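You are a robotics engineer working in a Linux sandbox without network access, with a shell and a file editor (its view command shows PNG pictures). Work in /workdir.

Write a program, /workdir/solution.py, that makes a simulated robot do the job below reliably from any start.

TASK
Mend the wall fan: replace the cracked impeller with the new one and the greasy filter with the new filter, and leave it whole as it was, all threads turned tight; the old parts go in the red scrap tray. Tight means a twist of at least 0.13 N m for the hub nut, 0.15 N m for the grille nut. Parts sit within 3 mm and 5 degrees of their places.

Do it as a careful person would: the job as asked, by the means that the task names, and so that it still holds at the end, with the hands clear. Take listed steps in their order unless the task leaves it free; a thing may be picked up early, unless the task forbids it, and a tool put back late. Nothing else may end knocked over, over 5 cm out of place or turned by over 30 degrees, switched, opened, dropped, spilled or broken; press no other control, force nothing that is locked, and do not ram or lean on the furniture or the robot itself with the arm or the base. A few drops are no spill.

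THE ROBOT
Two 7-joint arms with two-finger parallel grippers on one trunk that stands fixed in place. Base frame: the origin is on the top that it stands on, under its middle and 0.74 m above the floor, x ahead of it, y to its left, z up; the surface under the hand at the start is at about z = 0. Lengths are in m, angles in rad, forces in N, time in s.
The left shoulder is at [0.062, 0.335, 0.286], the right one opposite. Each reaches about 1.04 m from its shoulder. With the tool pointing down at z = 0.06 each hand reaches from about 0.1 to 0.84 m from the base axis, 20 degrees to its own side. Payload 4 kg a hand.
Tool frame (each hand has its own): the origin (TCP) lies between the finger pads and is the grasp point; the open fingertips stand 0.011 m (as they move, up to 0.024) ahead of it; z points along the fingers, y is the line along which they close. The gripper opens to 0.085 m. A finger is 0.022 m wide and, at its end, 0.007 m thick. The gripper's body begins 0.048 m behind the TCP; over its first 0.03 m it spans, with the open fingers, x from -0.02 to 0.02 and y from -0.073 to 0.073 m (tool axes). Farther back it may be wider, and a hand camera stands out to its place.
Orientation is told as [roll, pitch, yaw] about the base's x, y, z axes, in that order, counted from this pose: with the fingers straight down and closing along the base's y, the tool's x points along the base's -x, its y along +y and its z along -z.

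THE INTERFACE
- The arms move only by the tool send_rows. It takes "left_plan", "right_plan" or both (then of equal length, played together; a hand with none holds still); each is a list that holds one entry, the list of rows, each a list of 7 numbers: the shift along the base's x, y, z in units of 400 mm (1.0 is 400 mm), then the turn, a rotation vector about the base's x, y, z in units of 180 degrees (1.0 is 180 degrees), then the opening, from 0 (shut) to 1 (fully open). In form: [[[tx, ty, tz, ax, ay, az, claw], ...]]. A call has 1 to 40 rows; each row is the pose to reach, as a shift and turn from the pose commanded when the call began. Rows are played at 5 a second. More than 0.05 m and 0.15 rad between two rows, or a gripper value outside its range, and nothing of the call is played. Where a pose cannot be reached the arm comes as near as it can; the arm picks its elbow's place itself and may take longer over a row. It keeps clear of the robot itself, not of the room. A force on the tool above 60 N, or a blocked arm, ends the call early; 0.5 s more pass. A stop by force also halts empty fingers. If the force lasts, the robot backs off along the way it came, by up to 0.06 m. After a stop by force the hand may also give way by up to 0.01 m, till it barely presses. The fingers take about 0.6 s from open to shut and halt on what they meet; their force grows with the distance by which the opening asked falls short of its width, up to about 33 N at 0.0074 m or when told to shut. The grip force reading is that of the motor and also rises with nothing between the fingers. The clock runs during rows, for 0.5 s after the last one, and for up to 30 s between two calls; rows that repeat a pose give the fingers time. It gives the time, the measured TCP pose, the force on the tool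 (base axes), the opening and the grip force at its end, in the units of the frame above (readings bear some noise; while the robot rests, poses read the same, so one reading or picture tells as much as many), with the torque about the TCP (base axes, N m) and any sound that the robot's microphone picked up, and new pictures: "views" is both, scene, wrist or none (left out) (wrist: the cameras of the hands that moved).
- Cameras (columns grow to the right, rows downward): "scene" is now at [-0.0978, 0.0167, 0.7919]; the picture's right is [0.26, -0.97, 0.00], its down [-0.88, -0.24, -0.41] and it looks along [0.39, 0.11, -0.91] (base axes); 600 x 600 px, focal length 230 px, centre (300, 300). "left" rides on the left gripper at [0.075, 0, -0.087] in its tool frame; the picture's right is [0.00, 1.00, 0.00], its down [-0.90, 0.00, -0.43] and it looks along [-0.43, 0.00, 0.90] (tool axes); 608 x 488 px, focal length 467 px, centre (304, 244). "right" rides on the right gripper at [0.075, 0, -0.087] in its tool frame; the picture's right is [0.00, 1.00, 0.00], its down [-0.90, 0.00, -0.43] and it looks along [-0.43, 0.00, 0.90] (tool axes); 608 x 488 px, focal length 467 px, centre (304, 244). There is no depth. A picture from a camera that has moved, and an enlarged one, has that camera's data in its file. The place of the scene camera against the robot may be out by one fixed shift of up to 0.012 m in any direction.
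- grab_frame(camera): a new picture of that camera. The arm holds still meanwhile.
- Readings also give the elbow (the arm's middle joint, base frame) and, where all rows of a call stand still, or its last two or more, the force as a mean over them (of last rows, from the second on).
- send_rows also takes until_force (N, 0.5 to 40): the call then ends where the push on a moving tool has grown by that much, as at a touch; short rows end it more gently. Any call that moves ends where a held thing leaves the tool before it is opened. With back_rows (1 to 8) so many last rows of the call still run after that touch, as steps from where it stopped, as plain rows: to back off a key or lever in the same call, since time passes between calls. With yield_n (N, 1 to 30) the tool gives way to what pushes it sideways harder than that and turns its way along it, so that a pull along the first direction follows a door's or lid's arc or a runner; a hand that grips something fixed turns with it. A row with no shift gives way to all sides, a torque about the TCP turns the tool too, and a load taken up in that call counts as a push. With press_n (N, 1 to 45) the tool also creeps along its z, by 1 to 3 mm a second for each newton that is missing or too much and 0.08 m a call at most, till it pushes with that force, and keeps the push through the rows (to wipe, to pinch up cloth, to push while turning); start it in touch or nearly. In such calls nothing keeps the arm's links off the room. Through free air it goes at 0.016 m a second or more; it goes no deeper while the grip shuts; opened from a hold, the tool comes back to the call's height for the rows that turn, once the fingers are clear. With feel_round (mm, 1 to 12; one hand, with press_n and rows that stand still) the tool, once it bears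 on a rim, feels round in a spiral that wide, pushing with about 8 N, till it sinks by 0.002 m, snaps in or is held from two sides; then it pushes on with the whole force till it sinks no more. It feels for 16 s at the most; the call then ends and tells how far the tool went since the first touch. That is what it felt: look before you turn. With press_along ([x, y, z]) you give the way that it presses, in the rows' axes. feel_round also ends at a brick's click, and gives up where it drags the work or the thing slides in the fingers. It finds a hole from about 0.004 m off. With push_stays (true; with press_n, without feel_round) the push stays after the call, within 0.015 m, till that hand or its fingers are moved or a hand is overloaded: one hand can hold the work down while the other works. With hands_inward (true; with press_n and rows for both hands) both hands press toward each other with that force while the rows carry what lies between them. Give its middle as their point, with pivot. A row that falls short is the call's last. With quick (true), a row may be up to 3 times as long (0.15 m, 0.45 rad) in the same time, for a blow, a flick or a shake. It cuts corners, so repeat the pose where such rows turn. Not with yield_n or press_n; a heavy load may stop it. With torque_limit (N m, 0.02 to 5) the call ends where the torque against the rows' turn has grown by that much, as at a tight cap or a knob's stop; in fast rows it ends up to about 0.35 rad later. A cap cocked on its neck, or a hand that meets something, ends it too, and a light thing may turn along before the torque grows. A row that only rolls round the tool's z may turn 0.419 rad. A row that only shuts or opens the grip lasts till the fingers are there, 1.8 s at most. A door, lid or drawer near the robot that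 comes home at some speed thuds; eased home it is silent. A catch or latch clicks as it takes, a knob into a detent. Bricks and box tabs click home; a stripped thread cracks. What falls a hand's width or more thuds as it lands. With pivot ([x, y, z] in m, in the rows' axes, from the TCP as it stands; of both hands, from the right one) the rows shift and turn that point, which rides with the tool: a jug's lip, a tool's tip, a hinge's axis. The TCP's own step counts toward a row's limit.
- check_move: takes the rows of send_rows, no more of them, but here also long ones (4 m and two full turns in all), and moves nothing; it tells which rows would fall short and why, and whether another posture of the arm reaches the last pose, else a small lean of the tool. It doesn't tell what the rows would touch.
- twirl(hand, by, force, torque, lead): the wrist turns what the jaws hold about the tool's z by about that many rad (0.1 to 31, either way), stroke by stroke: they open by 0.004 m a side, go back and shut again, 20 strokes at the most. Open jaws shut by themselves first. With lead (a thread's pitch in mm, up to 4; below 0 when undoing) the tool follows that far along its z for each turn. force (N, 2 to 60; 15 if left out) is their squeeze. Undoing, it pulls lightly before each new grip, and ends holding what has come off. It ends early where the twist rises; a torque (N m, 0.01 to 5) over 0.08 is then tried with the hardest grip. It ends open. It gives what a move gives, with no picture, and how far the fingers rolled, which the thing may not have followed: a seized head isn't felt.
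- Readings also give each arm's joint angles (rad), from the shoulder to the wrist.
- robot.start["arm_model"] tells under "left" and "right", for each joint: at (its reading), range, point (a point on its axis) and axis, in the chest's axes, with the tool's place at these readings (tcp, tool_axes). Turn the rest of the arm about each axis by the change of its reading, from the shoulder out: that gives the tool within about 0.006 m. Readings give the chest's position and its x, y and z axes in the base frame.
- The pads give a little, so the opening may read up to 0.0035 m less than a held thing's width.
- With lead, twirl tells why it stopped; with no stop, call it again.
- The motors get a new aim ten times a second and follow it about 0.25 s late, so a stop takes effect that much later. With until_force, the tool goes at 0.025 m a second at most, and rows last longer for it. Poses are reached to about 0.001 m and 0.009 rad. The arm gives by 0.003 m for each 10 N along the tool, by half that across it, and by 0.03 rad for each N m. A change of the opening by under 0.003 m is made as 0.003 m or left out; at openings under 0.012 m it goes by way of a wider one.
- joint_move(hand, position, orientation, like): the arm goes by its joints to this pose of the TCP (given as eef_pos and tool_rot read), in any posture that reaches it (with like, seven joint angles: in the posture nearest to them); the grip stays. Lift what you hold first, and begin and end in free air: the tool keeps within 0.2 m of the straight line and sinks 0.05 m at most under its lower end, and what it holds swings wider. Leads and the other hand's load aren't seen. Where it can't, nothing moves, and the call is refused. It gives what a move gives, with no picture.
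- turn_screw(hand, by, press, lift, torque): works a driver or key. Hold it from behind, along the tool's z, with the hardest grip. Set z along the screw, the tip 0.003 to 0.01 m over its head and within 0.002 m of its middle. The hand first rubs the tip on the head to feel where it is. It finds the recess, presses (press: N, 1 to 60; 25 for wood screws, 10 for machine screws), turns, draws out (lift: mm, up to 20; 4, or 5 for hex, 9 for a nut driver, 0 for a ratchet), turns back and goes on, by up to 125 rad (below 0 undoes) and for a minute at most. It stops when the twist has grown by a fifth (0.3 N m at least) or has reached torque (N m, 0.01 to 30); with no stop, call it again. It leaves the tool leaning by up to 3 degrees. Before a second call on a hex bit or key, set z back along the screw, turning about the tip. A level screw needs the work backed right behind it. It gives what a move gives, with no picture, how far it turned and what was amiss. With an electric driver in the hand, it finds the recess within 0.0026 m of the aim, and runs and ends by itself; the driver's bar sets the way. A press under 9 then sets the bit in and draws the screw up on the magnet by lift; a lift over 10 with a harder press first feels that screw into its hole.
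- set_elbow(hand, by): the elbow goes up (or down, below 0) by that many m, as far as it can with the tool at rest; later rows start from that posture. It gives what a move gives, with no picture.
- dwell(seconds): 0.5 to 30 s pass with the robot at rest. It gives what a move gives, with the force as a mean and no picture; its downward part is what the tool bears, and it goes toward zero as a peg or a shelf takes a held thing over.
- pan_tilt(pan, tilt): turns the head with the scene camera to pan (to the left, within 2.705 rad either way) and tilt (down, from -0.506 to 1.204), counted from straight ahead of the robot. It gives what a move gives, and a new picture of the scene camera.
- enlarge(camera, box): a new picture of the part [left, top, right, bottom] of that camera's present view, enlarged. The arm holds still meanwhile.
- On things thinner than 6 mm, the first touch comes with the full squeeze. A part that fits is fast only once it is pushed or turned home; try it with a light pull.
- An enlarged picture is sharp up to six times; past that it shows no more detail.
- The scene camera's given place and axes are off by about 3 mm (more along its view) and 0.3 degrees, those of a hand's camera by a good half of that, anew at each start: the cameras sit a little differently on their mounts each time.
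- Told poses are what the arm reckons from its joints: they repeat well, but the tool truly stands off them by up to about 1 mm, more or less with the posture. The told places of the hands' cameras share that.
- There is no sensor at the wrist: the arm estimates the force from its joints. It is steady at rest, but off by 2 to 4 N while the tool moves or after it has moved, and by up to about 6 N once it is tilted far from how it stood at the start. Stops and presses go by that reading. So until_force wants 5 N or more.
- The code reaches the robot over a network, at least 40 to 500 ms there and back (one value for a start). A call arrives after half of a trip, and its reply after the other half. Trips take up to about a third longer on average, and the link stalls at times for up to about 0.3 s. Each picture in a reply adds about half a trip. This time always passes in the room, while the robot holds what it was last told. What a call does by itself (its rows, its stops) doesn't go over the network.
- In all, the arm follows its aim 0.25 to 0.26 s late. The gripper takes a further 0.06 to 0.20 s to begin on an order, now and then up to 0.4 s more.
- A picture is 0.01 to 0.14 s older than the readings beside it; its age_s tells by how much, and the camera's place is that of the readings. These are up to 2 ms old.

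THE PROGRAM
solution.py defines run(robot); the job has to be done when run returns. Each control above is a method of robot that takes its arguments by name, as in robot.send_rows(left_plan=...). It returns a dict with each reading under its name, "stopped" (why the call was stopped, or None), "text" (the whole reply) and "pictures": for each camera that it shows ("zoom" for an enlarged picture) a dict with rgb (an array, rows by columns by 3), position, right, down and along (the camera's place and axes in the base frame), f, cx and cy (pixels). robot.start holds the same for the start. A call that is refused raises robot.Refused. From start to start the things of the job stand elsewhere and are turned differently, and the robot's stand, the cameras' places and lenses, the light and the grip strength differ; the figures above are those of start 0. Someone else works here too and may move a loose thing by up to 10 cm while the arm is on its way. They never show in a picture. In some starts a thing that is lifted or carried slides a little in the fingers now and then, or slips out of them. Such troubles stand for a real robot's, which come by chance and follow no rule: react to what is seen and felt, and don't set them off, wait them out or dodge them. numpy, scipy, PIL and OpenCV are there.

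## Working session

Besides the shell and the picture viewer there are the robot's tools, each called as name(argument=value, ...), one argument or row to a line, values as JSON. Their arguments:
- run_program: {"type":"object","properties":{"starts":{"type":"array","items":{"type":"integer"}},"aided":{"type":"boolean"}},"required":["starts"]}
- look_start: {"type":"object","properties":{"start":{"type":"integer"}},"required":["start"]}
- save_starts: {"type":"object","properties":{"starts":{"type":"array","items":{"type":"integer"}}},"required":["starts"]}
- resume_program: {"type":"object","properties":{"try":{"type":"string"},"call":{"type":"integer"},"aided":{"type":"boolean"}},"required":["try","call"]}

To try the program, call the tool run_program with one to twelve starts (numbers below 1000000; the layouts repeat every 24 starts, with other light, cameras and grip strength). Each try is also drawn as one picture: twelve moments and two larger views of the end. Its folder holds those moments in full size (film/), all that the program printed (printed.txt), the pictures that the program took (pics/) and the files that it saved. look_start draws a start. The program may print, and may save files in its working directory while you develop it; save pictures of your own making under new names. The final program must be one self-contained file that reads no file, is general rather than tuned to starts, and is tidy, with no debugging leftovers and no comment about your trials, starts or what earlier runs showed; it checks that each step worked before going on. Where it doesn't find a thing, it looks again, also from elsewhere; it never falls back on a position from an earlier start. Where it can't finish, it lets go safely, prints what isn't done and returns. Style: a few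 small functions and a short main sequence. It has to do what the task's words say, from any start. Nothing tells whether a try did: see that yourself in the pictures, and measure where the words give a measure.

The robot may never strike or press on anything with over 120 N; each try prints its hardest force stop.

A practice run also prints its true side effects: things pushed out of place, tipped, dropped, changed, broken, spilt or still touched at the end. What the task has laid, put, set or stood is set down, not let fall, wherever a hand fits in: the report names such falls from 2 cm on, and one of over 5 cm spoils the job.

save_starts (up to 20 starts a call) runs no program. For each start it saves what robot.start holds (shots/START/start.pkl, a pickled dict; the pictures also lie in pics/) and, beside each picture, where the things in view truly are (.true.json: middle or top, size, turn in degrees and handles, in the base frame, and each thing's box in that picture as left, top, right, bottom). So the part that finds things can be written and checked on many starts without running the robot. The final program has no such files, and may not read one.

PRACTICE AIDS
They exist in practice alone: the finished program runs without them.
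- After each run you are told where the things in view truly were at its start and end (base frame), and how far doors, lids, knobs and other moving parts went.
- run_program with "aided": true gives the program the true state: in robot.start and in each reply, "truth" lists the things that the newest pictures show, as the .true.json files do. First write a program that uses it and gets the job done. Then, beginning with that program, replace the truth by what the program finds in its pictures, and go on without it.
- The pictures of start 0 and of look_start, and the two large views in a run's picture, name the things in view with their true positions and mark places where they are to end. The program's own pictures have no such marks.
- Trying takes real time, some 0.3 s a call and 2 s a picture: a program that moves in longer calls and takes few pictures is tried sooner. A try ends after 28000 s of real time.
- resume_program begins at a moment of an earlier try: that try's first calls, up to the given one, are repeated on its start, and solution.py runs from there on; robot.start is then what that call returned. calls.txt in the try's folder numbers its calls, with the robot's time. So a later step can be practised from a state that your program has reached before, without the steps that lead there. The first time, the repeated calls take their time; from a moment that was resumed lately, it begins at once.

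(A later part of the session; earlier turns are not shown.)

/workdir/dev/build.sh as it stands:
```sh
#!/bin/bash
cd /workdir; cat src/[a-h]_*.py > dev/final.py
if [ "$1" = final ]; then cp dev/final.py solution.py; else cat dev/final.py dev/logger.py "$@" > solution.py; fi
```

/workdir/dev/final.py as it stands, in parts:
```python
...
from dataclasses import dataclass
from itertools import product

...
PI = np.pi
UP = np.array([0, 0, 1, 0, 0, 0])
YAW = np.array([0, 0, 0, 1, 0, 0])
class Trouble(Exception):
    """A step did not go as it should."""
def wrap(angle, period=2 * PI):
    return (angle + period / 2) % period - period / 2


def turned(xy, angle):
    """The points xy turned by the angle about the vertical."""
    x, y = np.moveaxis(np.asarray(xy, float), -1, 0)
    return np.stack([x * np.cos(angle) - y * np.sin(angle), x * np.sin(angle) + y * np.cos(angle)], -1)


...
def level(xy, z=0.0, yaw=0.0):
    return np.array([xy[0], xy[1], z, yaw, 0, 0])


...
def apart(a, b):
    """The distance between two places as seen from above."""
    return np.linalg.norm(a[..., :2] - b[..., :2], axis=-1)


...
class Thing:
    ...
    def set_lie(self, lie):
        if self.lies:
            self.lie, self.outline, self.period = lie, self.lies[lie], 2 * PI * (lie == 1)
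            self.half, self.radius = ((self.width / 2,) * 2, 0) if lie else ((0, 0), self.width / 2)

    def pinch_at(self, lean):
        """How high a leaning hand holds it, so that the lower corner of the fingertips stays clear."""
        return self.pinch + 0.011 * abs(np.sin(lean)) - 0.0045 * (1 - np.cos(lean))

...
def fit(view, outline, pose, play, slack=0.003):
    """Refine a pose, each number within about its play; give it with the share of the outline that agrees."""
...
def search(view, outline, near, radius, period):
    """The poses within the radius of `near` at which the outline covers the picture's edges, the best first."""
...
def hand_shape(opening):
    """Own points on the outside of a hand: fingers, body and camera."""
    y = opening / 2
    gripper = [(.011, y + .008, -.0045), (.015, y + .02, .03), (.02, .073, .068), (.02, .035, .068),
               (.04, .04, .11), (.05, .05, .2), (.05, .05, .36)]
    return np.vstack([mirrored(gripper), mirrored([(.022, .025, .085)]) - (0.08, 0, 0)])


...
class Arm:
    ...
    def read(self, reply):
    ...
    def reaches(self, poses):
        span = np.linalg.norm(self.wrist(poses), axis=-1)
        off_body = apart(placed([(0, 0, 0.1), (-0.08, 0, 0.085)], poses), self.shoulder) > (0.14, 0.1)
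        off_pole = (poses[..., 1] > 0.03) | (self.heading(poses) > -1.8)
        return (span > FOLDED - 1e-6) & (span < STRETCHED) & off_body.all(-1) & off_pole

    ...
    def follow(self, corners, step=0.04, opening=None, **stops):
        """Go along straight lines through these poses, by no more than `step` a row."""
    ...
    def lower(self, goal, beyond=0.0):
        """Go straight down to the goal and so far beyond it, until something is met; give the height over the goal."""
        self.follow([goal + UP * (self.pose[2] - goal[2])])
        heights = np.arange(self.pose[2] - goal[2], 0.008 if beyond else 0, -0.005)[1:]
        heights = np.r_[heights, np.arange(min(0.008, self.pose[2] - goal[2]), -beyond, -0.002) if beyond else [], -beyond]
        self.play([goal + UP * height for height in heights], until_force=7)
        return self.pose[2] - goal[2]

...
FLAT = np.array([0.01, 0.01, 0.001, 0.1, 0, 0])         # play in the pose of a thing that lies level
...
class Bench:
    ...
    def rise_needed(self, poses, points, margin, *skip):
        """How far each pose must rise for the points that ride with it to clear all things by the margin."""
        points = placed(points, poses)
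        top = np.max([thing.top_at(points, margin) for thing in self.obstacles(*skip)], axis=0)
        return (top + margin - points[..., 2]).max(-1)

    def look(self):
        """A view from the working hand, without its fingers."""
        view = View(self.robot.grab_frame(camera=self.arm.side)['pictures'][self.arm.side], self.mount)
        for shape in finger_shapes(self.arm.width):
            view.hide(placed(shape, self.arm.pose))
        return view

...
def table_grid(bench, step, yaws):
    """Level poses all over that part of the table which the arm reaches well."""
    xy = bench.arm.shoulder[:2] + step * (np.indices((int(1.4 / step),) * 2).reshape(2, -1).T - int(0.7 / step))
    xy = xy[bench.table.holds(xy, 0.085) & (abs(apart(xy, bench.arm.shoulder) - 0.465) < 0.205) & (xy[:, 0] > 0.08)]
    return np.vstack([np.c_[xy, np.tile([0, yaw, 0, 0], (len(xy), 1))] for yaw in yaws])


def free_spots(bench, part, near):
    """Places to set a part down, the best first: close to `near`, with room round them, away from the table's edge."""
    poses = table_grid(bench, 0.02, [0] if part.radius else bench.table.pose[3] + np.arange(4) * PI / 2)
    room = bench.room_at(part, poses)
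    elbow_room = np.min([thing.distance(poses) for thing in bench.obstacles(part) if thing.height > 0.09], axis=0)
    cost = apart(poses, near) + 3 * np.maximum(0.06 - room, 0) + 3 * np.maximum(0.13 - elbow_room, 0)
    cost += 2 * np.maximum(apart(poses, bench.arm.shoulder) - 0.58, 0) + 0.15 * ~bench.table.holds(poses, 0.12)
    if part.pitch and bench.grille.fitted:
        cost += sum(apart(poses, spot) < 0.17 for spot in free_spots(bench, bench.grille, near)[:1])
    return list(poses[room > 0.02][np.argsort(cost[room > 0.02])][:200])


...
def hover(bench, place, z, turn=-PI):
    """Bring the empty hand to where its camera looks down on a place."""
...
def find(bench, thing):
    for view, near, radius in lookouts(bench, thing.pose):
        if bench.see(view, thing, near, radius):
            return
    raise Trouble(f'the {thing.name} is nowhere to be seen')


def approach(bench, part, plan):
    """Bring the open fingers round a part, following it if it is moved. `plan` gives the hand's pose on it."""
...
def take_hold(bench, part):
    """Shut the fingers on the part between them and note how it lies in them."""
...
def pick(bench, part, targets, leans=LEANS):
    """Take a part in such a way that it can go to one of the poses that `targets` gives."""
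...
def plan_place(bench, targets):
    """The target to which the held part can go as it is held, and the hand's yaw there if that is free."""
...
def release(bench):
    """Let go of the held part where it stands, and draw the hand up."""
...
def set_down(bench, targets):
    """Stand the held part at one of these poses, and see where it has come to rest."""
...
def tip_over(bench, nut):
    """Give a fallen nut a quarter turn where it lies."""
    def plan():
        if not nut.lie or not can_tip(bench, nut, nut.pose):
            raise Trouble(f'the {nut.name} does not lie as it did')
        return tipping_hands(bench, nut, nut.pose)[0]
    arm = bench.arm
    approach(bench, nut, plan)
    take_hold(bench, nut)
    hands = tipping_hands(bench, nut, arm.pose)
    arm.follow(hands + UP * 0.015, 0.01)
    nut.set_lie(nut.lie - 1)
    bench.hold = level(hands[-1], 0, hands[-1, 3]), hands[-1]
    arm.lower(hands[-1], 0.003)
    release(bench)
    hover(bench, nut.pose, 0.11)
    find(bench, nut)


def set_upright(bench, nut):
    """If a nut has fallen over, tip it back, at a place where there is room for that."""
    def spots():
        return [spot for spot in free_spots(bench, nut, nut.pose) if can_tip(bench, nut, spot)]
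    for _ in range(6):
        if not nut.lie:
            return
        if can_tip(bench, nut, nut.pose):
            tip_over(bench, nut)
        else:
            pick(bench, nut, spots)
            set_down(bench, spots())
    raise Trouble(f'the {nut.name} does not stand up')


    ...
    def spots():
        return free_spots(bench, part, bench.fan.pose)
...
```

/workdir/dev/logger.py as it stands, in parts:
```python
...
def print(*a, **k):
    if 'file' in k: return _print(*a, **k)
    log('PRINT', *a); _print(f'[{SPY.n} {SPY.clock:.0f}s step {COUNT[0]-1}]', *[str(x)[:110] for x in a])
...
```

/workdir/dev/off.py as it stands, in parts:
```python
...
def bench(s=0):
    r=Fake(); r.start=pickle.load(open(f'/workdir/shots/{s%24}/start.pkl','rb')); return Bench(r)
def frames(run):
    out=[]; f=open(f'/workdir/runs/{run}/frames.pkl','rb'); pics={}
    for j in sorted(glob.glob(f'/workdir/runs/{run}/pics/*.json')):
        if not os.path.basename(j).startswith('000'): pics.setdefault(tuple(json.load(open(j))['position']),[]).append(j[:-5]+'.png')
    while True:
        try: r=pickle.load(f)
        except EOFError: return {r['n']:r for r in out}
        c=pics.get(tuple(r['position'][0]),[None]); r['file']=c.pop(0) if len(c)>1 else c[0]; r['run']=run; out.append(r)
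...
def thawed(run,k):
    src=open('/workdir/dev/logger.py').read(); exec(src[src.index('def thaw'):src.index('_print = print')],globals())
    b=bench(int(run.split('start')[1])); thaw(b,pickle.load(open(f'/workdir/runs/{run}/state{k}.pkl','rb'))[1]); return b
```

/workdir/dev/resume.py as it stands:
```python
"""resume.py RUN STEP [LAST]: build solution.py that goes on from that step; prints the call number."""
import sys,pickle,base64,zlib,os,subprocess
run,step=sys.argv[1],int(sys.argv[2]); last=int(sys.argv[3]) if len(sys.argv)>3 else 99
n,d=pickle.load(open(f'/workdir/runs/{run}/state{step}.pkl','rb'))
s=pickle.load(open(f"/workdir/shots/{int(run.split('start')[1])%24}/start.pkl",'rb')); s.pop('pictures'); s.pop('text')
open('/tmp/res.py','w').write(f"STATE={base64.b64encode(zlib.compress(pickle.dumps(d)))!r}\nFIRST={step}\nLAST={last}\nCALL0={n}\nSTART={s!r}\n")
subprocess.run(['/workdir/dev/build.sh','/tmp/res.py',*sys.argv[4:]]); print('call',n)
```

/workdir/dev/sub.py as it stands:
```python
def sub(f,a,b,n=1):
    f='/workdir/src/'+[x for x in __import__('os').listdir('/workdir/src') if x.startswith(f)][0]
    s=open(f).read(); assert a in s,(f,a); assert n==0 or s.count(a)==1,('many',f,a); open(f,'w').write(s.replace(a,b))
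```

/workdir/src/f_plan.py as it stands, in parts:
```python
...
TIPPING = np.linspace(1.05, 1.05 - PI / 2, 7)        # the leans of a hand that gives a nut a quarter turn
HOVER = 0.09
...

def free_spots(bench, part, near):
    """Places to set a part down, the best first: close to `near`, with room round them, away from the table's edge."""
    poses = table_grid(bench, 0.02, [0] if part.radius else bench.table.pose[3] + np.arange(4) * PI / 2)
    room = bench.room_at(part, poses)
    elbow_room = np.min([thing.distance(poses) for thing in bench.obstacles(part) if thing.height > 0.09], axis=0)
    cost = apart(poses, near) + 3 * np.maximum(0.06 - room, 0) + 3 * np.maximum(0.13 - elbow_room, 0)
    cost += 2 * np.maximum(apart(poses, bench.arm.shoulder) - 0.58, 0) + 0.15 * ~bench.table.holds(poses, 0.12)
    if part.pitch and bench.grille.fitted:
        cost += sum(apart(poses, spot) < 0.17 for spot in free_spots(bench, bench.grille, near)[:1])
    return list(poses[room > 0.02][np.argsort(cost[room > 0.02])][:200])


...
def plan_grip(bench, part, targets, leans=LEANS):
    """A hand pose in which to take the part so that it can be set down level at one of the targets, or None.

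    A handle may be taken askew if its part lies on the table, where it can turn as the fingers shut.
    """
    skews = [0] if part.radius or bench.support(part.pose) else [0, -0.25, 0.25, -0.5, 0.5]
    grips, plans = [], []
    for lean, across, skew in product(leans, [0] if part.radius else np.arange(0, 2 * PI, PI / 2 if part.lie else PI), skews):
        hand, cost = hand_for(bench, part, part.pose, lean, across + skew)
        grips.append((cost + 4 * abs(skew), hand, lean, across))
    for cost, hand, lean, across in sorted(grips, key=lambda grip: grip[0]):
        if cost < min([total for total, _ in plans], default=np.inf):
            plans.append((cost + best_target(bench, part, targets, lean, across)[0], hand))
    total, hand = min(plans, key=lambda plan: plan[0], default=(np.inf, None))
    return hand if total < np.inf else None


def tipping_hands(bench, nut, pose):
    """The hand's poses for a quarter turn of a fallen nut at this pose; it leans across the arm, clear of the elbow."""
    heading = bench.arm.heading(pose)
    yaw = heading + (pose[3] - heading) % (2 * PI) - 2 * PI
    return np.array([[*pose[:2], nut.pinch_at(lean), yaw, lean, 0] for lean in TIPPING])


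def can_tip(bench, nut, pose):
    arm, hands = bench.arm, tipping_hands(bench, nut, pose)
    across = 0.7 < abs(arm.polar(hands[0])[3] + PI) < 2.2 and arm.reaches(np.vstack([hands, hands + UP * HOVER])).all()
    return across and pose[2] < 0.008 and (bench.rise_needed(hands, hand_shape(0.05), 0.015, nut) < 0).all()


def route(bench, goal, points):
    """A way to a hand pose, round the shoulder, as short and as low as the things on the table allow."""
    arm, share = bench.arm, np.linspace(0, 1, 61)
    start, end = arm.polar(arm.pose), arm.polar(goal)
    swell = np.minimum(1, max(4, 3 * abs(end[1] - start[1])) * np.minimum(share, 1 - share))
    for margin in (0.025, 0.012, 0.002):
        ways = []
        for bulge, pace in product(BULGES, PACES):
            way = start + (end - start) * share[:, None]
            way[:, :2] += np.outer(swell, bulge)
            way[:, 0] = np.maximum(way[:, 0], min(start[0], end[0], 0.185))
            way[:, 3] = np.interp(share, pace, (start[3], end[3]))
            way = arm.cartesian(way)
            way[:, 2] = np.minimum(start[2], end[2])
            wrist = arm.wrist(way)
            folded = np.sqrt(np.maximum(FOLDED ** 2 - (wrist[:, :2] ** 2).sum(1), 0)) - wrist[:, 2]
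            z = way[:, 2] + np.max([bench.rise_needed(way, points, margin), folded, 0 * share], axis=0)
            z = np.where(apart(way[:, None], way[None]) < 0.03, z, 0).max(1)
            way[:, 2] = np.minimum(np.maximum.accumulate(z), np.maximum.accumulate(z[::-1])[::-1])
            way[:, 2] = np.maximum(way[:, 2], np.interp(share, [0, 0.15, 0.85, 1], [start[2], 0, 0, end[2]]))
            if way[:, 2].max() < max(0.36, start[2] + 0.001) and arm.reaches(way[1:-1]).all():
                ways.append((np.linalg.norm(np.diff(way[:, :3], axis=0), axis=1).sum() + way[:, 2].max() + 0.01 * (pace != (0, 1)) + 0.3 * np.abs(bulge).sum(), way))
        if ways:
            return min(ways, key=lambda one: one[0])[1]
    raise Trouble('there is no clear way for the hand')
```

```bash
cd /workdir; cat > /tmp/e.py <<'E'
import sys; sys.path.insert(0,'dev')
from sub import sub
sub('a','from itertools import product','from itertools import islice, product')
sub('b','''            self.lie, self.outline, self.period = lie, self.lies[lie], 2 * PI * (lie == 1)
            self.half, self.radius = ((self.width / 2,) * 2, 0) if lie else ((0, 0), self.width / 2)''',
'''            self.lie, self.outline = lie, self.lies[lie]
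            self.half, self.radius, self.period = ((self.width / 2,) * 2, 0, 2 * PI) if lie == 1 else ((0, 0), self.width / 2, 0)''')
sub('f','def free_spots(bench, part, near):','def free_spots(bench, part, near, suits=lambda pose: True):')
sub('f','return list(poses[room > 0.02][np.argsort(cost[room > 0.02])][:200])','return list(islice(filter(suits, poses[room > 0.02][np.argsort(cost[room > 0.02])]), 200))')
s=open('src/f_plan.py').read()
a,b=s.index('def tipping_hands'),s.index('def route')
s=s[:a]+'''def tipping(nut, hand):
    """The poses of a hand that gives a nut on the table a quarter turn."""
    return np.array([[*hand[:2], nut.pinch_at(lean), hand[3], lean, 0] for lean in TIPPING])


def plan_tip(bench, nut, pose):
    """The hand pose from which to tip a fallen nut at this pose, or None. It leans across the arm, clear of the elbow."""
    arm, heading = bench.arm, bench.arm.heading(pose)
    for turn in (-1.7, -4.6, -2.3, -4.0) if nut.radius else [(pose[3] - heading) % (2 * PI) - 2 * PI]:
        hands = tipping(nut, level(pose, 0, heading + turn))
        if 0.7 < abs(turn + PI) < 2.2 and pose[2] < 0.008 and arm.reaches(np.vstack([hands, hands + UP * HOVER])).all():
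            if (bench.rise_needed(hands, hand_shape(0.05), 0.015, nut) < 0).all():
                return hands[0]
    return None


'''+s[b:]
open('src/f_plan.py','w').write(s)
sub('g','''        if not nut.lie or not can_tip(bench, nut, nut.pose):
            raise Trouble(f'the {nut.name} does not lie as it did')
        return tipping_hands(bench, nut, nut.pose)[0]''','''        hand = plan_tip(bench, nut, nut.pose)
        if hand is None or not nut.lie:
            raise Trouble(f'the {nut.name} does not lie as it did')
        return hand''')
sub('g','hands = tipping_hands(bench, nut, arm.pose)','hands = tipping(nut, arm.pose)')
sub('g','return [spot for spot in free_spots(bench, nut, nut.pose) if can_tip(bench, nut, spot)]','return free_spots(bench, nut, nut.pose, lambda spot: plan_tip(bench, nut, spot) is not None)')
sub('g','if can_tip(bench, nut, nut.pose):','if plan_tip(bench, nut, nut.pose) is not None:')
sub('f','np.arange(0, 2 * PI, PI / 2 if part.lie else PI)','np.arange(0, 2 * PI, PI / 2 if part.pitch else PI)')
E
python3 /tmp/e.py
cat > dev/tip.py <<'E'
# full cycle of quarter turns with pictures
def shots(bench, nut, tag):
    for turn, z in ((-PI, 0.11), (-1.6, 0.11), (-4.4, 0.2)):
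        hover(bench, nut.pose, z, turn); v = bench.look(); was = nut.lie; out = []
        for lie in range(3):
            nut.set_lie(lie); near = level(nut.pose, 0, nut.pose[3])
            fits = [fit(v, nut.outline, p, (FLAT + UP * .002) * (1, 1, 1, *[nut.period > 0] * 3), 0.0036) for p in search(v, nut.outline, near, 0.04, nut.period)[:3]]
            p, s = max(fits, key=lambda f: f[1], default=(near, 0)); out.append(f'{s:.2f} z{p[2]*1000:.0f}' + (f' y{wrap(p[3]-nut.pose[3]):.2f}' if lie == 1 else ''))
        nut.set_lie(was); log('SHOT', tag, out, truth_of(nut))
def truth_of(nut):
    t = [t for t in SPY.truth or [] if t['name'] == nut.name and 'centre' in t]
    t = t and min(t, key=lambda t: apart(np.array(t['centre']), nut.pose))
    return t and (t['centre'], t['tilt'])
def cycle(bench, nut):
    arm = bench.arm
    def both(s):
        return plan_tip(bench, nut, s) is not None and plan_tip(bench, nut, s + YAW * PI) is not None
    nut.set_lie(1); spots = free_spots(bench, nut, nut.pose, both); nut.set_lie(0)
    pick(bench, nut, lambda: spots[:1]); set_down(bench, spots[:1]); nut.pose[3] = spots[0][3]
    for k, after in enumerate((1, 2)):
        yaw = spots[0][3] if k == 0 else nut.pose[3] + PI
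        def plan():
            p = nut.pose.copy(); h = arm.heading(p); p[3] = h + (yaw - h) % (2 * PI) - 2 * PI
            if k: p[:2] += turned([0.0088, 0], yaw)
            return tipping(nut, p)[0]
        approach(bench, nut, plan); take_hold(bench, nut)
        hands = tipping(nut, arm.pose); arm.follow(hands + UP * 0.015, 0.01)
        nut.set_lie(after); bench.hold = level(hands[-1], 0, hands[-1, 3] + PI * (k == 0)), hands[-1]
        arm.lower(hands[-1], 0.003); release(bench); hover(bench, nut.pose, 0.11); find(bench, nut)
        log('TIPPED', after, fm(nut.pose), truth_of(nut)); _print('tipped', after, truth_of(nut)); shots(bench, nut, after)
    bench.troubled = True; find(bench, nut)
    set_upright(bench, nut); _print('back', nut.lie, truth_of(nut))
_tip_over = tip_over
def tip_over(bench, nut):
    _tip_over(bench, nut); _print('tip', nut.lie, truth_of(nut)); shots(bench, nut, nut.lie)
_take_off = take_off
def take_off(bench, part):
    _take_off(bench, part)
    if part.pitch: cycle(bench, part)
TRIES = 1
E
python3 dev/resume.py 037_start2 3 3 dev/tip.py
```

```text
call 40
```

resume_program(
  try="037_start2",
  call=40,
  aided=true,
)

```text
start 2: the program ran to its end; ended at 285 s after 41 calls; force stops 0; side effects: none; picture: runs/044_start2/film.png
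truly, at the start (base frame, m): fan housing middle [0.287, 0.478, 0.055], turned -126.0 degrees; new impeller middle [0.374, 0.281, 0.012], turned -76.0 degrees; new filter middle [0.248, 0.046, 0.011], turned -160.0 degrees; fan grille middle [0.287, 0.478, 0.097], turned -126.0 degrees; grille nut middle [0.331, 0.538, 0.107], turned -126.0 degrees; grille nut middle [0.244, 0.418, 0.107], turned -126.0 degrees; greasy filter middle [0.287, 0.478, 0.083], turned -126.0 degrees; red scrap tray top [0.566, 0.481, 0.004], turned -135.0 degrees; leaflet middle [0.6, 0.217, 0.133], turned -135.0 degrees; red scrap tray middle [0.566, 0.481, 0.013], turned -135.0 degrees
truly, at the end (base frame, m): fan housing middle [0.284, 0.486, 0.055], turned -81.0 degrees; new impeller middle [0.374, 0.281, 0.012], turned -76.0 degrees; new filter middle [0.248, 0.046, 0.011], turned -160.0 degrees; fan grille middle [0.284, 0.486, 0.097], turned -81.0 degrees; grille nut middle [0.281, 0.195, 0.008], turned -88.0 degrees; greasy filter middle [0.284, 0.487, 0.083], turned -81.0 degrees; red scrap tray top [0.566, 0.481, 0.004], turned -135.0 degrees; leaflet middle [0.6, 0.217, 0.133], turned -135.0 degrees; red scrap tray middle [0.566, 0.481, 0.013], turned -135.0 degrees
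[81 284s step 3] Trouble: there is no way to grip the grille nut
[81 284s step 4] Not done: take off the first grille nut; take off the second grille nut; take off the grille; scrap the greasy
```

```bash
cd /workdir; tail -12 runs/044*/log.txt | cut -c1-220;  cat > /tmp/t.py <<'E'
exec(open('/workdir/dev/off.py').read())
b=thawed('044_start2',3); fr=frames('044_start2'); r=fr[max(fr)]
for t,(n,p,f) in zip(b.things,r['things']): t.pose,t.fitted=p,f
nut=[n for n in b.nuts if not n.fitted][0]; nut.set_lie(1); b.arm.pose=r['pose']
t=time.time()
sp=free_spots(b,nut,nut.pose,lambda s: plan_tip(b,nut,s) is not None); print(len(sp),time.time()-t); print(np.array(sp[:60:6]))
print(len(free_spots(b,nut,nut.pose,lambda s: plan_tip(b,nut,s) is not None and plan_tip(b,nut,s+YAW*PI) is not None)))
nut.set_lie(2); t=time.time()
sp=free_spots(b,nut,nut.pose,lambda s: plan_tip(b,nut,s) is not None); print(len(sp),time.time()-t); print(np.array(sp[:60:6]))
E
dev/build.sh final; python3 /tmp/t.py
```

```text
[  79  283.8]     . send_ left_=5 (279.8 195.3 116.5 | -3.077 0.002 0.000) f [0.2, -1.6, -1.7] tz -0.08 w 0.0412 el [ 0.14  0.27 -0.48  2.36  0.24  0.56 -0.87] 
[  79  283.8]   > find  grille nut
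[  80  283.8]     < spot grille nut z0.000 r0.120 [0.98, 0.0, 0.0, 0.0] (281.5 194.7 1.4 | -0.328 0.000 0.000) ERR (0.5 -0.3 1.4) yaw -0.0 tilt 0 0.0s
[  80  283.8] > set_upright  grille nut
[  80  283.8] > pick  grille nut 
[  80  283.8]   > find  grille nut
[  81  283.8]     < spot grille nut z0.000 r0.120 [1.0, 0.0, 0.0, 0.0] (281.4 194.6 1.5 | -0.328 0.000 0.000) ERR (0.4 -0.4 1.5) yaw -0.0 tilt 0 0.0s
[  81  283.8]   > approach  grille nut 
[  81  283.8]     ! approach Trouble('there is no way to grip the grille nut')
[  81  283.8]   ! pick Trouble('there is no way to grip the grille nut')
[  81  283.8] PRINT Trouble: there is no way to grip the grille nut
[  81  283.8] PRINT Not done: take off the first grille nut; take off the second grille nut; take off the grille; scrap the greasy filter; take off the hub nut; scrap the cracked impeller; fit the new impeller; tighten t
17 0.5392510890960693
[[ 0.1193 -0.1047  0.      0.79    0.      0.    ]
 [ 0.4993  0.7153  0.      5.5024  0.      0.    ]
 [ 0.5193  0.7353  0.      5.5024  0.      0.    ]]
0
63 0.8940966129302979
[[ 0.1793 -0.1047  0.      0.      0.      0.    ]
 [ 0.2193 -0.1447  0.      0.      0.      0.    ]
 [ 0.2193 -0.1647  0.      0.      0.      0.    ]
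 [ 0.1393 -0.1647  0.      0.      0.      0.    ]
 [ 0.1593 -0.1847  0.      0.      0.      0.    ]
 [ 0.5193  0.6753  0.      0.      0.      0.    ]
 [ 0.4993  0.7153  0.      0.      0.      0.    ]
 [ 0.5793  0.7553  0.      0.      0.      0.    ]
 [ 0.2793 -0.0847  0.      0.      0.      0.    ]
 [ 0.2193 -0.1047  0.      0.      0.      0.    ]]
```

```bash
cd /workdir; cat > /tmp/e.py <<'E'
import sys; sys.path.insert(0,'dev')
from sub import sub
sub('f',"poses = table_grid(bench, 0.02, [0] if part.radius else bench.table.pose[3] + np.arange(4) * PI / 2)",
"poses = table_grid(bench, 0.02, [0] if part.radius else bench.table.pose[3] + np.arange(0, 2 * PI, PI / 6 if part.pitch else PI / 2))")
s=open('dev/tip.py').read()
a,b=s.index("    def both(s):"),s.index("        def plan():")
s=s[:a]+'''    for k, after in enumerate((1, 2)):
        nut.set_lie(1); spots = free_spots(bench, nut, nut.pose, lambda s: plan_tip(bench, nut, s + YAW * PI * k) is not None); nut.set_lie(k)
        pick(bench, nut, lambda: spots); target = plan_place(bench, spots)[0]; set_down(bench, [target])
        yaw = target[3] if k == 0 else nut.pose[3] + PI
'''+s[b:]
open('dev/tip.py','w').write(s)
E
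python3 /tmp/e.py; dev/build.sh final; python3 /tmp/t.py; python3 dev/resume.py 037_start2 3 3 dev/tip.py
```

```text
77 1.5918962955474854
[[ 0.1593 -0.1047  0.      3.408   0.      0.    ]
 [ 0.2193 -0.1447  0.      3.408   0.      0.    ]
 [ 0.1793 -0.1447  0.      6.5496  0.      0.    ]
 [ 0.1393 -0.1447  0.      3.408   0.      0.    ]
 [ 0.1593 -0.1647  0.      3.408   0.      0.    ]
 [ 0.0993 -0.1447  0.      6.5496  0.      0.    ]
 [ 0.0993 -0.1247  0.      6.5496  0.      0.    ]
 [ 0.5193  0.6753  0.      2.8844  0.      0.    ]
 [ 0.4793  0.6953  0.      5.5024  0.      0.    ]
 [ 0.5593  0.7353  0.      2.3608  0.      0.    ]]
24
63 0.9244773387908936
[[ 0.1793 -0.1047  0.      0.      0.      0.    ]
 [ 0.2193 -0.1447  0.      0.      0.      0.    ]
 [ 0.2193 -0.1647  0.      0.      0.      0.    ]
 [ 0.1393 -0.1647  0.      0.      0.      0.    ]
 [ 0.1593 -0.1847  0.      0.      0.      0.    ]
 [ 0.5193  0.6753  0.      0.      0.      0.    ]
 [ 0.4993  0.7153  0.      0.      0.      0.    ]
 [ 0.5793  0.7553  0.      0.      0.      0.    ]
 [ 0.2793 -0.0847  0.      0.      0.      0.    ]
 [ 0.2193 -0.1047  0.      0.      0.      0.    ]]
call 40
```

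resume_program(
  try="037_start2",
  call=40,
  aided=true,
)

```text
start 2: the program ran to its end; ended at 417 s after 120 calls; force stops 0; side effects: none; picture: runs/045_start2/film.png
truly, at the start (base frame, m): fan housing middle [0.287, 0.478, 0.055], turned -126.0 degrees; new impeller middle [0.374, 0.281, 0.012], turned -76.0 degrees; new filter middle [0.248, 0.046, 0.011], turned -160.0 degrees; fan grille middle [0.287, 0.478, 0.097], turned -126.0 degrees; grille nut middle [0.331, 0.538, 0.107], turned -126.0 degrees; grille nut middle [0.244, 0.418, 0.107], turned -126.0 degrees; greasy filter middle [0.287, 0.478, 0.083], turned -126.0 degrees; red scrap tray top [0.566, 0.481, 0.004], turned -135.0 degrees; leaflet middle [0.6, 0.217, 0.133], turned -135.0 degrees; red scrap tray middle [0.566, 0.481, 0.013], turned -135.0 degrees
truly, at the end (base frame, m): fan housing middle [0.284, 0.487, 0.055], turned -81.0 degrees; new impeller middle [0.374, 0.281, 0.012], turned -76.0 degrees; new filter middle [0.248, 0.046, 0.011], turned -160.0 degrees; fan grille middle [0.284, 0.487, 0.097], turned -81.0 degrees; grille nut middle [0.273, 0.56, 0.107], turned -81.0 degrees; grille nut middle [0.243, -0.097, 0.014], turned 14.0 degrees; greasy filter middle [0.284, 0.487, 0.083], turned -81.0 degrees; red scrap tray top [0.566, 0.481, 0.004], turned -135.0 degrees
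tipped 1 ([0.153, -0.105, 0.014], 90)
[159 417s step 3] Trouble: there is nothing between the fingers
[159 417s step 4] Not done: take off the first grille nut; take off the second grille nut; take off the grille; scrap the greasy
```

```bash
cd /workdir; grep -n "SHOT\|TIPPED" runs/045*/log.txt | cut -c1-200; tail -42 runs/045*/log.txt | cut -c1-200
```

```text
120:[ 122  351.3] TIPPED 1 (155.2 -105.1 0.8 | 0.283 0.000 0.000) ([0.153, -0.105, 0.014], 90)
124:[ 124  352.9] SHOT 1 ['0.24 z-0', '0.91 z1 y-0.00', '0.44 z0'] ([0.153, -0.105, 0.014], 90)
130:[ 128  359.2] SHOT 1 ['0.40 z-3', '0.86 z1 y-0.01', '0.42 z-2'] ([0.153, -0.105, 0.014], 90)
139:[ 135  371.2] SHOT 1 ['0.34 z-0', '1.00 z-0 y-0.02', '0.32 z-0'] ([0.153, -0.105, 0.014], 90)
[ 136  377.7]       . send_ left_=12 (154.9 -105.8 117.6 | 1.855 0.000 0.002) f [-0.6, -1.7, -0.5] tz -0.1 w 0.0705 el [ 1.56  0.56  0.3   1.8  -0.22  0.82  0.14] 
[ 136  377.7]     > find  grille nut
[ 137  377.7]       < spot grille nut z0.000 r0.120 [0.24, 0.0, 0.0, 0.91, 0.0, 0.0, 0.44, 0.18, 0.0, 0.4, 0.0, 0.0, 0.86, 0.0, 0.0, 0.42, 0.0, 0.0, 0.34, 0.0, 0.0, 1.0, 0.0, 0.0, 0.32, 0.0, 0.0, 0.98
[ 138  380.4]     . send_ left_=1 (155.8 -105.5 117.7 | 1.851 0.000 0.002) f [-1.1, -1.9, -0.5] tz -0.15 w 0.0513 el [ 1.56  0.56  0.3   1.8  -0.22  0.82  0.14] 
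[ 139  381.3]     . send_ left_=1 (155.2 -104.4 117.5 | 1.851 0.000 0.002) f [-0.9, -2.1, -0.8] tz -0.16 w 0.0513 el [ 1.56  0.55  0.3   1.8  -0.22  0.82  0.14] 
[ 140  385.7]     . send_ left_=19 until=7 (155.3 -104.8 26.4 | 1.852 -0.001 -0.007) f [0.1, -1.4, 0.3] tz -0.08 w 0.0513 el [ 1.52  0.73  0.25  1.86 -0.29  0.59  0.19] 
[ 140  385.7]     < lower goal (155.3 -104.9 6.9 | -4.431 0.000 0.000) height -0.5 0.0s
[ 141  385.7]     < spot grille nut z0.000 r0.005 [0.85] (155.4 -105.3 0.1 | 0.268 0.000 0.000) ERR (2.4 -0.3 -5.9) yaw 90.4 tilt 90 0.0s
[ 141  385.7]   > take_hold  grille nut
[ 142  387.5]     . send_ left_=1 (155.3 -104.8 26.4 | 1.852 -0.001 -0.007) f [-0.2, -1.2, 0.6] tz -0.07 w 0.0159 el [ 1.52  0.73  0.25  1.86 -0.29  0.59  0.19] 
[ 143  387.5]     < measure_hold grille nut [0.0, 0.0, 0.0] (155.4 -104.7 -0.1 | 0.281 -0.000 0.000) ERR (-0.6 0.3 -5.1) yaw 98.1 tilt 89 off (-0.0 0.0 -6.5) 0.0s
[ 143  387.5]   > lift 
[ 144  389.1]     . send_ left_=3 until=10 (155.2 -105.0 38.6 | 1.852 -0.001 -0.007) f [-0.3, -0.7, -1.3] tz -0.05 w 0.0159 el [ 1.53  0.7   0.26  1.86 -0.28  0.62  0.18] 
[ 144  389.1] > set_down  
[ 144  389.1]   > travel  (119.3 -124.7 21.5 | -4.446 -0.001 -0.007)
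[ 145  390.3]     . send_ left_=2 (118.9 -124.3 40.9 | 1.838 -0.002 -0.007) f [0.6, -0.1, -1.3] tz -0.09 w 0.0159 el [ 1.62  0.72  0.26  1.81 -0.27  0.65  0.1 ] 
[ 146  390.3]   < measure_hold grille nut [0.0, 0.0, 0.0] (119.0 -124.2 14.4 | 0.267 -0.000 0.001) ERR (0.0 -0.2 -5.6) yaw 98.3 tilt 89 off (-0.0 0.0 -6.5) 0.0s
[ 147  391.5]   . send_ left_=1 (119.4 -125.0 41.4 | 1.838 0.000 -0.005) f [-0.2, 0.0, -1.3] tz -0.1 w 0.0159 el [ 1.61  0.72  0.26  1.81 -0.27  0.65  0.1 ] 
[ 148  394.0]   . send_ left_=10 until=7 (119.4 -124.8 26.3 | 1.838 -0.002 -0.005) f [0.2, -1.1, 0.2] tz -0.14 w 0.0159 el [ 1.6   0.75  0.24  1.82 -0.28  0.62  0.11] stopped in row 9 (left hand): the
[ 148  394.0]   < lower goal (119.3 -124.7 6.5 | -4.446 -0.001 -0.007) height -0.2 0.0s
[ 148  394.0]   > release 
[ 149  395.0]     . send_ left_=1 (119.3 -124.9 26.2 | 1.838 -0.002 -0.005) f [0.4, -1.7, -0.7] tz -0.12 w 0.0304 el [ 1.6   0.75  0.24  1.82 -0.28  0.62  0.11] 
[ 150  396.7]     . send_ left_=5 (119.4 -124.5 116.6 | 1.838 -0.002 -0.005) f [-0.7, -0.9, -1.0] tz -0.14 w 0.0304 el [ 1.64  0.58  0.29  1.75 -0.2   0.84  0.05] 
[ 150  396.7]   > find  grille nut
[ 151  396.7]     < spot grille nut z0.000 r0.120 [1.0, 0.0, 0.0, 0.0] (121.7 -121.9 1.0 | 0.278 0.000 0.000) ERR (2.7 0.1 -5.0) yaw -89.1 tilt 90 0.4s
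[ 151  396.7] > approach  grille nut 
[ 151  396.7]   > travel  (113.3 -124.3 103.8 | -2.864 1.050 0.000) 0.071
[ 152  398.5]     . send_ left_=1 (119.3 -125.1 141.7 | 1.838 0.000 -0.005) f [-1.3, -0.1, -0.9] tz -0.11 w 0.0304 el [ 1.64  0.54  0.3   1.72 -0.18  0.91  0.03] 
[ 153  407.2]     . send_ left_=26 (96.1 -128.9 132.1 | -2.875 1.050 -0.012) f [-1.8, 2.1, -0.3] tz -0.46 w 0.0708 el [ 1.74  1.07 -0.44  1.34  1.    1.8  -2.73] 
[ 153  407.2]     REFUSED joint_move it found no way there; nothing moved
[ 153  407.2]   > find  grille nut
[ 154  407.2]     < spot grille nut z0.000 r0.120 [1.0, 0.0, 0.0, 0.0] (121.4 -122.1 0.5 | 0.264 0.000 0.000) ERR (2.4 -0.1 -5.5) yaw -89.9 tilt 90 0.4s
[ 155  409.4]   . send_ left_=1 (96.8 -128.5 132.1 | -2.857 1.051 0.007) f [-2.5, 1.7, 0.1] tz -0.3 w 0.0508 el [ 1.74  1.06 -0.44  1.35  1.    1.8  -2.74] 
[ 156  410.3]   . send_ left_=1 (96.5 -130.2 132.1 | -2.857 1.051 0.007) f [-2.2, 1.5, -0.6] tz -0.25 w 0.0508 el [ 1.74  1.07 -0.44  1.34  1.    1.8  -2.74] 
[ 157  415.3]   . send_ left_=22 until=7 (96.1 -129.3 23.7 | -2.872 1.049 -0.010) f [-1.0, 1.4, 0.6] tz -0.28 w 0.0508 el [ 1.78  1.25 -0.36  1.3   1.    1.66 -2.81] 
[ 157  415.3]   < lower goal (113.0 -124.6 13.8 | -2.864 1.050 0.000) height -0.0 0.0s
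[ 158  415.3]   < spot grille nut z0.000 r0.005 [0.88] (121.5 -121.7 -0.1 | 0.253 0.000 0.000) ERR (2.5 0.3 -6.1) yaw -90.5 tilt 90 0.0s
[ 158  415.3] > take_hold  grille nut
[ 159  417.1]   . send_ left_=1 (96.1 -129.2 23.5 | -2.873 1.047 -0.011) f [-0.8, 1.5, 0.4] tz -0.3 w 0.0 el [ 1.78  1.25 -0.36  1.3   1.    1.66 -2.81] 
[ 159  417.1]   ! take_hold Trouble('there is nothing between the fingers')
[ 159  417.1] PRINT Trouble: there is nothing between the fingers
[ 159  417.1] PRINT Not done: take off the first grille nut; take off the second grille nut; take off the grille; scrap the greasy filter; take off the hub nut; scrap the cracked impeller; fit the new
```

```bash
cd /workdir; sed -i 's/turned(\[0.0088, 0\], yaw)/turned([0.005, 0], yaw)/' dev/tip.py; python3 dev/resume.py 037_start2 3 3 dev/tip.py
```

```text
call 40
```

resume_program(
  try="037_start2",
  call=40,
  aided=true,
)

```text
start 2: the program ran to its end; ended at 719 s after 277 calls; force stops 0; side effects: none; picture: runs/046_start2/film.png
truly, at the start (base frame, m): fan housing middle [0.287, 0.478, 0.055], turned -126.0 degrees; new impeller middle [0.374, 0.281, 0.012], turned -76.0 degrees; new filter middle [0.248, 0.046, 0.011], turned -160.0 degrees; fan grille middle [0.287, 0.478, 0.097], turned -126.0 degrees; grille nut middle [0.331, 0.538, 0.107], turned -126.0 degrees; grille nut middle [0.244, 0.418, 0.107], turned -126.0 degrees; greasy filter middle [0.287, 0.478, 0.083], turned -126.0 degrees; red scrap tray top [0.566, 0.481, 0.004], turned -135.0 degrees; leaflet middle [0.6, 0.217, 0.133], turned -135.0 degrees; red scrap tray middle [0.566, 0.481, 0.013], turned -135.0 degrees
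truly, at the end (base frame, m): fan housing middle [0.284, 0.487, 0.055], turned -81.0 degrees; new impeller middle [0.374, 0.281, 0.012], turned -76.0 degrees; new filter middle [0.248, 0.046, 0.011], turned -160.0 degrees; fan grille middle [0.284, 0.487, 0.097], turned -81.0 degrees; grille nut middle [0.273, 0.56, 0.107], turned -81.0 degrees; grille nut middle [0.295, -0.106, 0.008], turned 121.0 degrees
tipped 1 ([0.151, -0.101, 0.014], 90)
tipped 2 ([0.116, -0.124, 0.008], 180)
tip 1 ([0.108, -0.128, 0.014], 90)
tip 0 ([0.295, -0.106, 0.008], 0)
back 0 ([0.295, -0.106, 0.008], 0)
[315 718s step 16] The fan is mended.
```

```bash
cd /workdir; grep -n "SHOT\|TIPPED\|> set_down\|> pick\|> tip_over\|REFUSED\|!" runs/046*/log.txt | cut -c1-170 | tail -32; grep "spot_fallen" runs/046*/log.txt | cut -c1-190
```

```text
41:[  71  270.5] > set_down  
57:[  81  286.7] > pick  grille nut 
73:[  90  300.8] > set_down  
118:[ 120  350.0] TIPPED 1 (153.6 -100.9 0.9 | 0.278 0.000 0.000) ([0.151, -0.101, 0.014], 90)
122:[ 122  351.6] SHOT 1 ['0.40 z1', '0.86 z0 y-0.00', '0.27 z-1'] ([0.151, -0.101, 0.014], 90)
128:[ 126  358.0] SHOT 1 ['0.41 z-0', '0.88 z1 y-0.01', '0.39 z-0'] ([0.151, -0.101, 0.014], 90)
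137:[ 133  369.8] SHOT 1 ['0.25 z-0', '1.00 z-0 y-0.02', '0.42 z0'] ([0.151, -0.101, 0.014], 90)
138:[ 133  369.8] > pick  grille nut 
174:[ 156  411.4] > set_down  
190:[ 165  429.3]     REFUSED joint_move it found no way there; nothing moved
219:[ 185  461.6] TIPPED 2 (115.8 -125.0 1.5 | -2.869 0.000 0.000) ([0.116, -0.124, 0.008], 180)
223:[ 187  462.9] SHOT 2 ['0.71 z-3', '0.51 z-1 y-1.23', '1.00 z2'] ([0.116, -0.124, 0.008], 180)
229:[ 191  469.3] SHOT 2 ['0.71 z-3', '0.42 z-1 y-1.21', '0.92 z1'] ([0.116, -0.124, 0.008], 180)
238:[ 198  481.5] SHOT 2 ['0.81 z-2', '0.65 z0 y-0.72', '0.92 z1'] ([0.116, -0.124, 0.008], 180)
242:[ 199  481.5]   > tip_over  grille nut
247:[ 201  494.2]         REFUSED joint_move it found no way there; nothing moved
280:[ 224  529.5]   SHOT 1 ['0.26 z-0', '0.93 z0 y-0.00', '0.27 z1'] ([0.108, -0.128, 0.014], 90)
286:[ 228  535.9]   SHOT 1 ['0.32 z-4', '0.92 z0 y0.00', '0.40 z0'] ([0.108, -0.128, 0.014], 90)
295:[ 235  548.0]   SHOT 1 ['0.21 z2', '0.95 z-0 y-0.00', '0.47 z0'] ([0.108, -0.128, 0.014], 90)
296:[ 235  548.0]   > pick  grille nut 
333:[ 258  608.7]   > set_down  
346:[ 266  625.1]   > pick  grille nut 
362:[ 275  645.7]   > set_down  
375:[ 283  662.0]   > tip_over  grille nut
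409:[ 305  700.9]   SHOT 0 ['0.96 z2', '0.34 z-1 y-1.22', '0.71 z6'] ([0.295, -0.106, 0.008], 0)
415:[ 309  707.3]   SHOT 0 ['0.94 z1', '0.38 z1 y1.81', '0.71 z6'] ([0.295, -0.106, 0.008], 0)
423:[ 315  718.4]   SHOT 0 ['0.98 z1', '0.60 z1 y-0.99', '0.77 z4'] ([0.295, -0.106, 0.008], 0)
[ 199  481.5]   < spot_fallen grille nut lie 2 r0.120 [1.0, 0.94, 0.92, 0.92, 0.81, 0.81] (115.4 -124.9 0.7 | -2.869 0.000 0.000) ERR (-0.6 -0.9 0.7) yaw -0.0 tilt 180 1.0s
[ 202  494.2]         < spot_fallen grille nut lie 2 r0.120 [0.85, 0.81, 0.5, 0.29, 0.26, 0.24] (115.0 -124.3 2.1 | -2.869 0.000 0.000) ERR (-1.0 -0.3 2.1) yaw -0.0 tilt 180 1.0s
[ 222  527.3]       < spot_fallen grille nut lie 1 r0.120 [0.93, 0.36, 0.34, 0.29, 0.28, 0.15] (104.2 -127.8 -0.2 | -3.157 0.000 0.000) ERR (-3.8 0.2 -6.2) yaw 90.1 tilt 90 1.0s
[ 237  556.0]         < spot_fallen grille nut lie 1 r0.120 [1.0, 0.95, 0.93, 0.92, 0.47, 0.4] (104.6 -128.4 1.3 | -3.160 0.000 0.000) ERR (-3.4 -0.4 -4.7) yaw 89.9 tilt 90 0.8s
[ 244  571.3]         < spot_fallen grille nut lie 1 r0.120 [0.65, 0.28, 0.27, 0.25, 0.0, 0.0] None 0.9s
[ 249  580.5]         < spot_fallen grille nut lie 1 r0.250 [1.0, 0.58, 0.39, 0.37, 0.36, 0.33] (114.1 -41.8 -0.8 | -2.895 0.000 0.000) ERR (-3.9 -1.8 -6.8) yaw 90.1 tilt 90 2.5s
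[ 251  594.4]         < spot_fallen grille nut lie 1 r0.120 [0.88, 0.41, 0.29, 0.29, 0.12, 0.0] (114.6 -41.0 0.4 | -2.909 0.000 0.000) ERR (-3.4 -1.0 -5.6) yaw 89.3 tilt 90 1.0s
[ 266  625.1]       < spot_fallen grille nut lie 1 r0.120 [0.93, 0.37, 0.24, 0.14, 0.12, 0.0] (458.2 670.0 1.9 | -0.806 0.000 0.000) ERR (2.2 -3.0 -4.1) yaw 88.8 tilt 90 1.0s
[ 268  632.4]         < spot_fallen grille nut lie 1 r0.120 [0.92, 0.35, 0.29, 0.0, 0.0, 0.0] (458.1 669.9 2.1 | -0.808 0.000 0.000) ERR (2.1 -3.1 -3.9) yaw 88.7 tilt 90 0.9s
[ 283  662.0]       < spot_fallen grille nut lie 1 r0.120 [1.0, 0.34, 0.29, 0.24, 0.19, 0.17] (295.8 -105.7 0.7 | -2.889 0.000 0.000) ERR (-3.2 -1.7 -5.3) yaw 89.5 tilt 90 0.9s
[ 286  669.1]         < spot_fallen grille nut lie 1 r0.120 [0.91, 0.27, 0.19, 0.0, 0.0, 0.0] (295.4 -105.8 1.0 | -2.890 0.000 0.000) ERR (-3.6 -1.8 -5.0) yaw 89.4 tilt 90 0.8s
[ 303  698.6]       < spot_fallen grille nut lie 0 r0.120 [0.98, 0.71, 0.5, 0.32, 0.23, 0.23] (294.4 -107.3 1.4 | -2.882 0.000 0.000) ERR (-0.6 -1.3 1.4) yaw 0.0 tilt 0 1.1s
```

```bash
cd /workdir; python3 dev/resume.py 037_start2 7 7 dev/tip.py
```

```text
call 163
```

resume_program(
  try="037_start2",
  call=163,
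  aided=true,
)

```text
start 2: the program ran to its end; ended at 900 s after 106 calls; force stops 0; side effects: wf spinner is still touched; picture: runs/047_start2/film.png
truly, at the start (base frame, m): fan housing middle [0.287, 0.478, 0.055], turned -126.0 degrees; new impeller middle [0.374, 0.281, 0.012], turned -76.0 degrees; new filter middle [0.248, 0.046, 0.011], turned -160.0 degrees; fan grille middle [0.287, 0.478, 0.097], turned -126.0 degrees; grille nut middle [0.331, 0.538, 0.107], turned -126.0 degrees; grille nut middle [0.244, 0.418, 0.107], turned -126.0 degrees; greasy filter middle [0.287, 0.478, 0.083], turned -126.0 degrees; red scrap tray top [0.566, 0.481, 0.004], turned -135.0 degrees; leaflet middle [0.6, 0.217, 0.133], turned -135.0 degrees; red scrap tray middle [0.566, 0.481, 0.013], turned -135.0 degrees
truly, at the end (base frame, m): fan housing middle [0.283, 0.487, 0.055], turned -81.0 degrees; new impeller middle [0.374, 0.281, 0.012], turned -76.0 degrees; new filter middle [0.187, 0.107, 0.011], turned -160.0 degrees; fan grille middle [0.46, 0.676, 0.018], turned -135.0 degrees; hub nut middle [0.276, -0.099, 0.028], turned 102.0 degrees; grille nut middle [0.361, -0.065, 0.008], turned -158.0 degrees; grille nut middle [0.281, 0.196, 0.008], turned -91.0 degrees; greasy filter middle [0.521, 0.435, 0.015], turned -135.0 degrees
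tipped 1 ([0.274, -0.104, 0.013], 90)
[269 900s step 7] Trouble: something is in the way of the hub nut
[269 900s step 8] Not done: take off the hub nut; scrap the cracked impeller; fit the new impeller; tighten the hub nut; fit the
```

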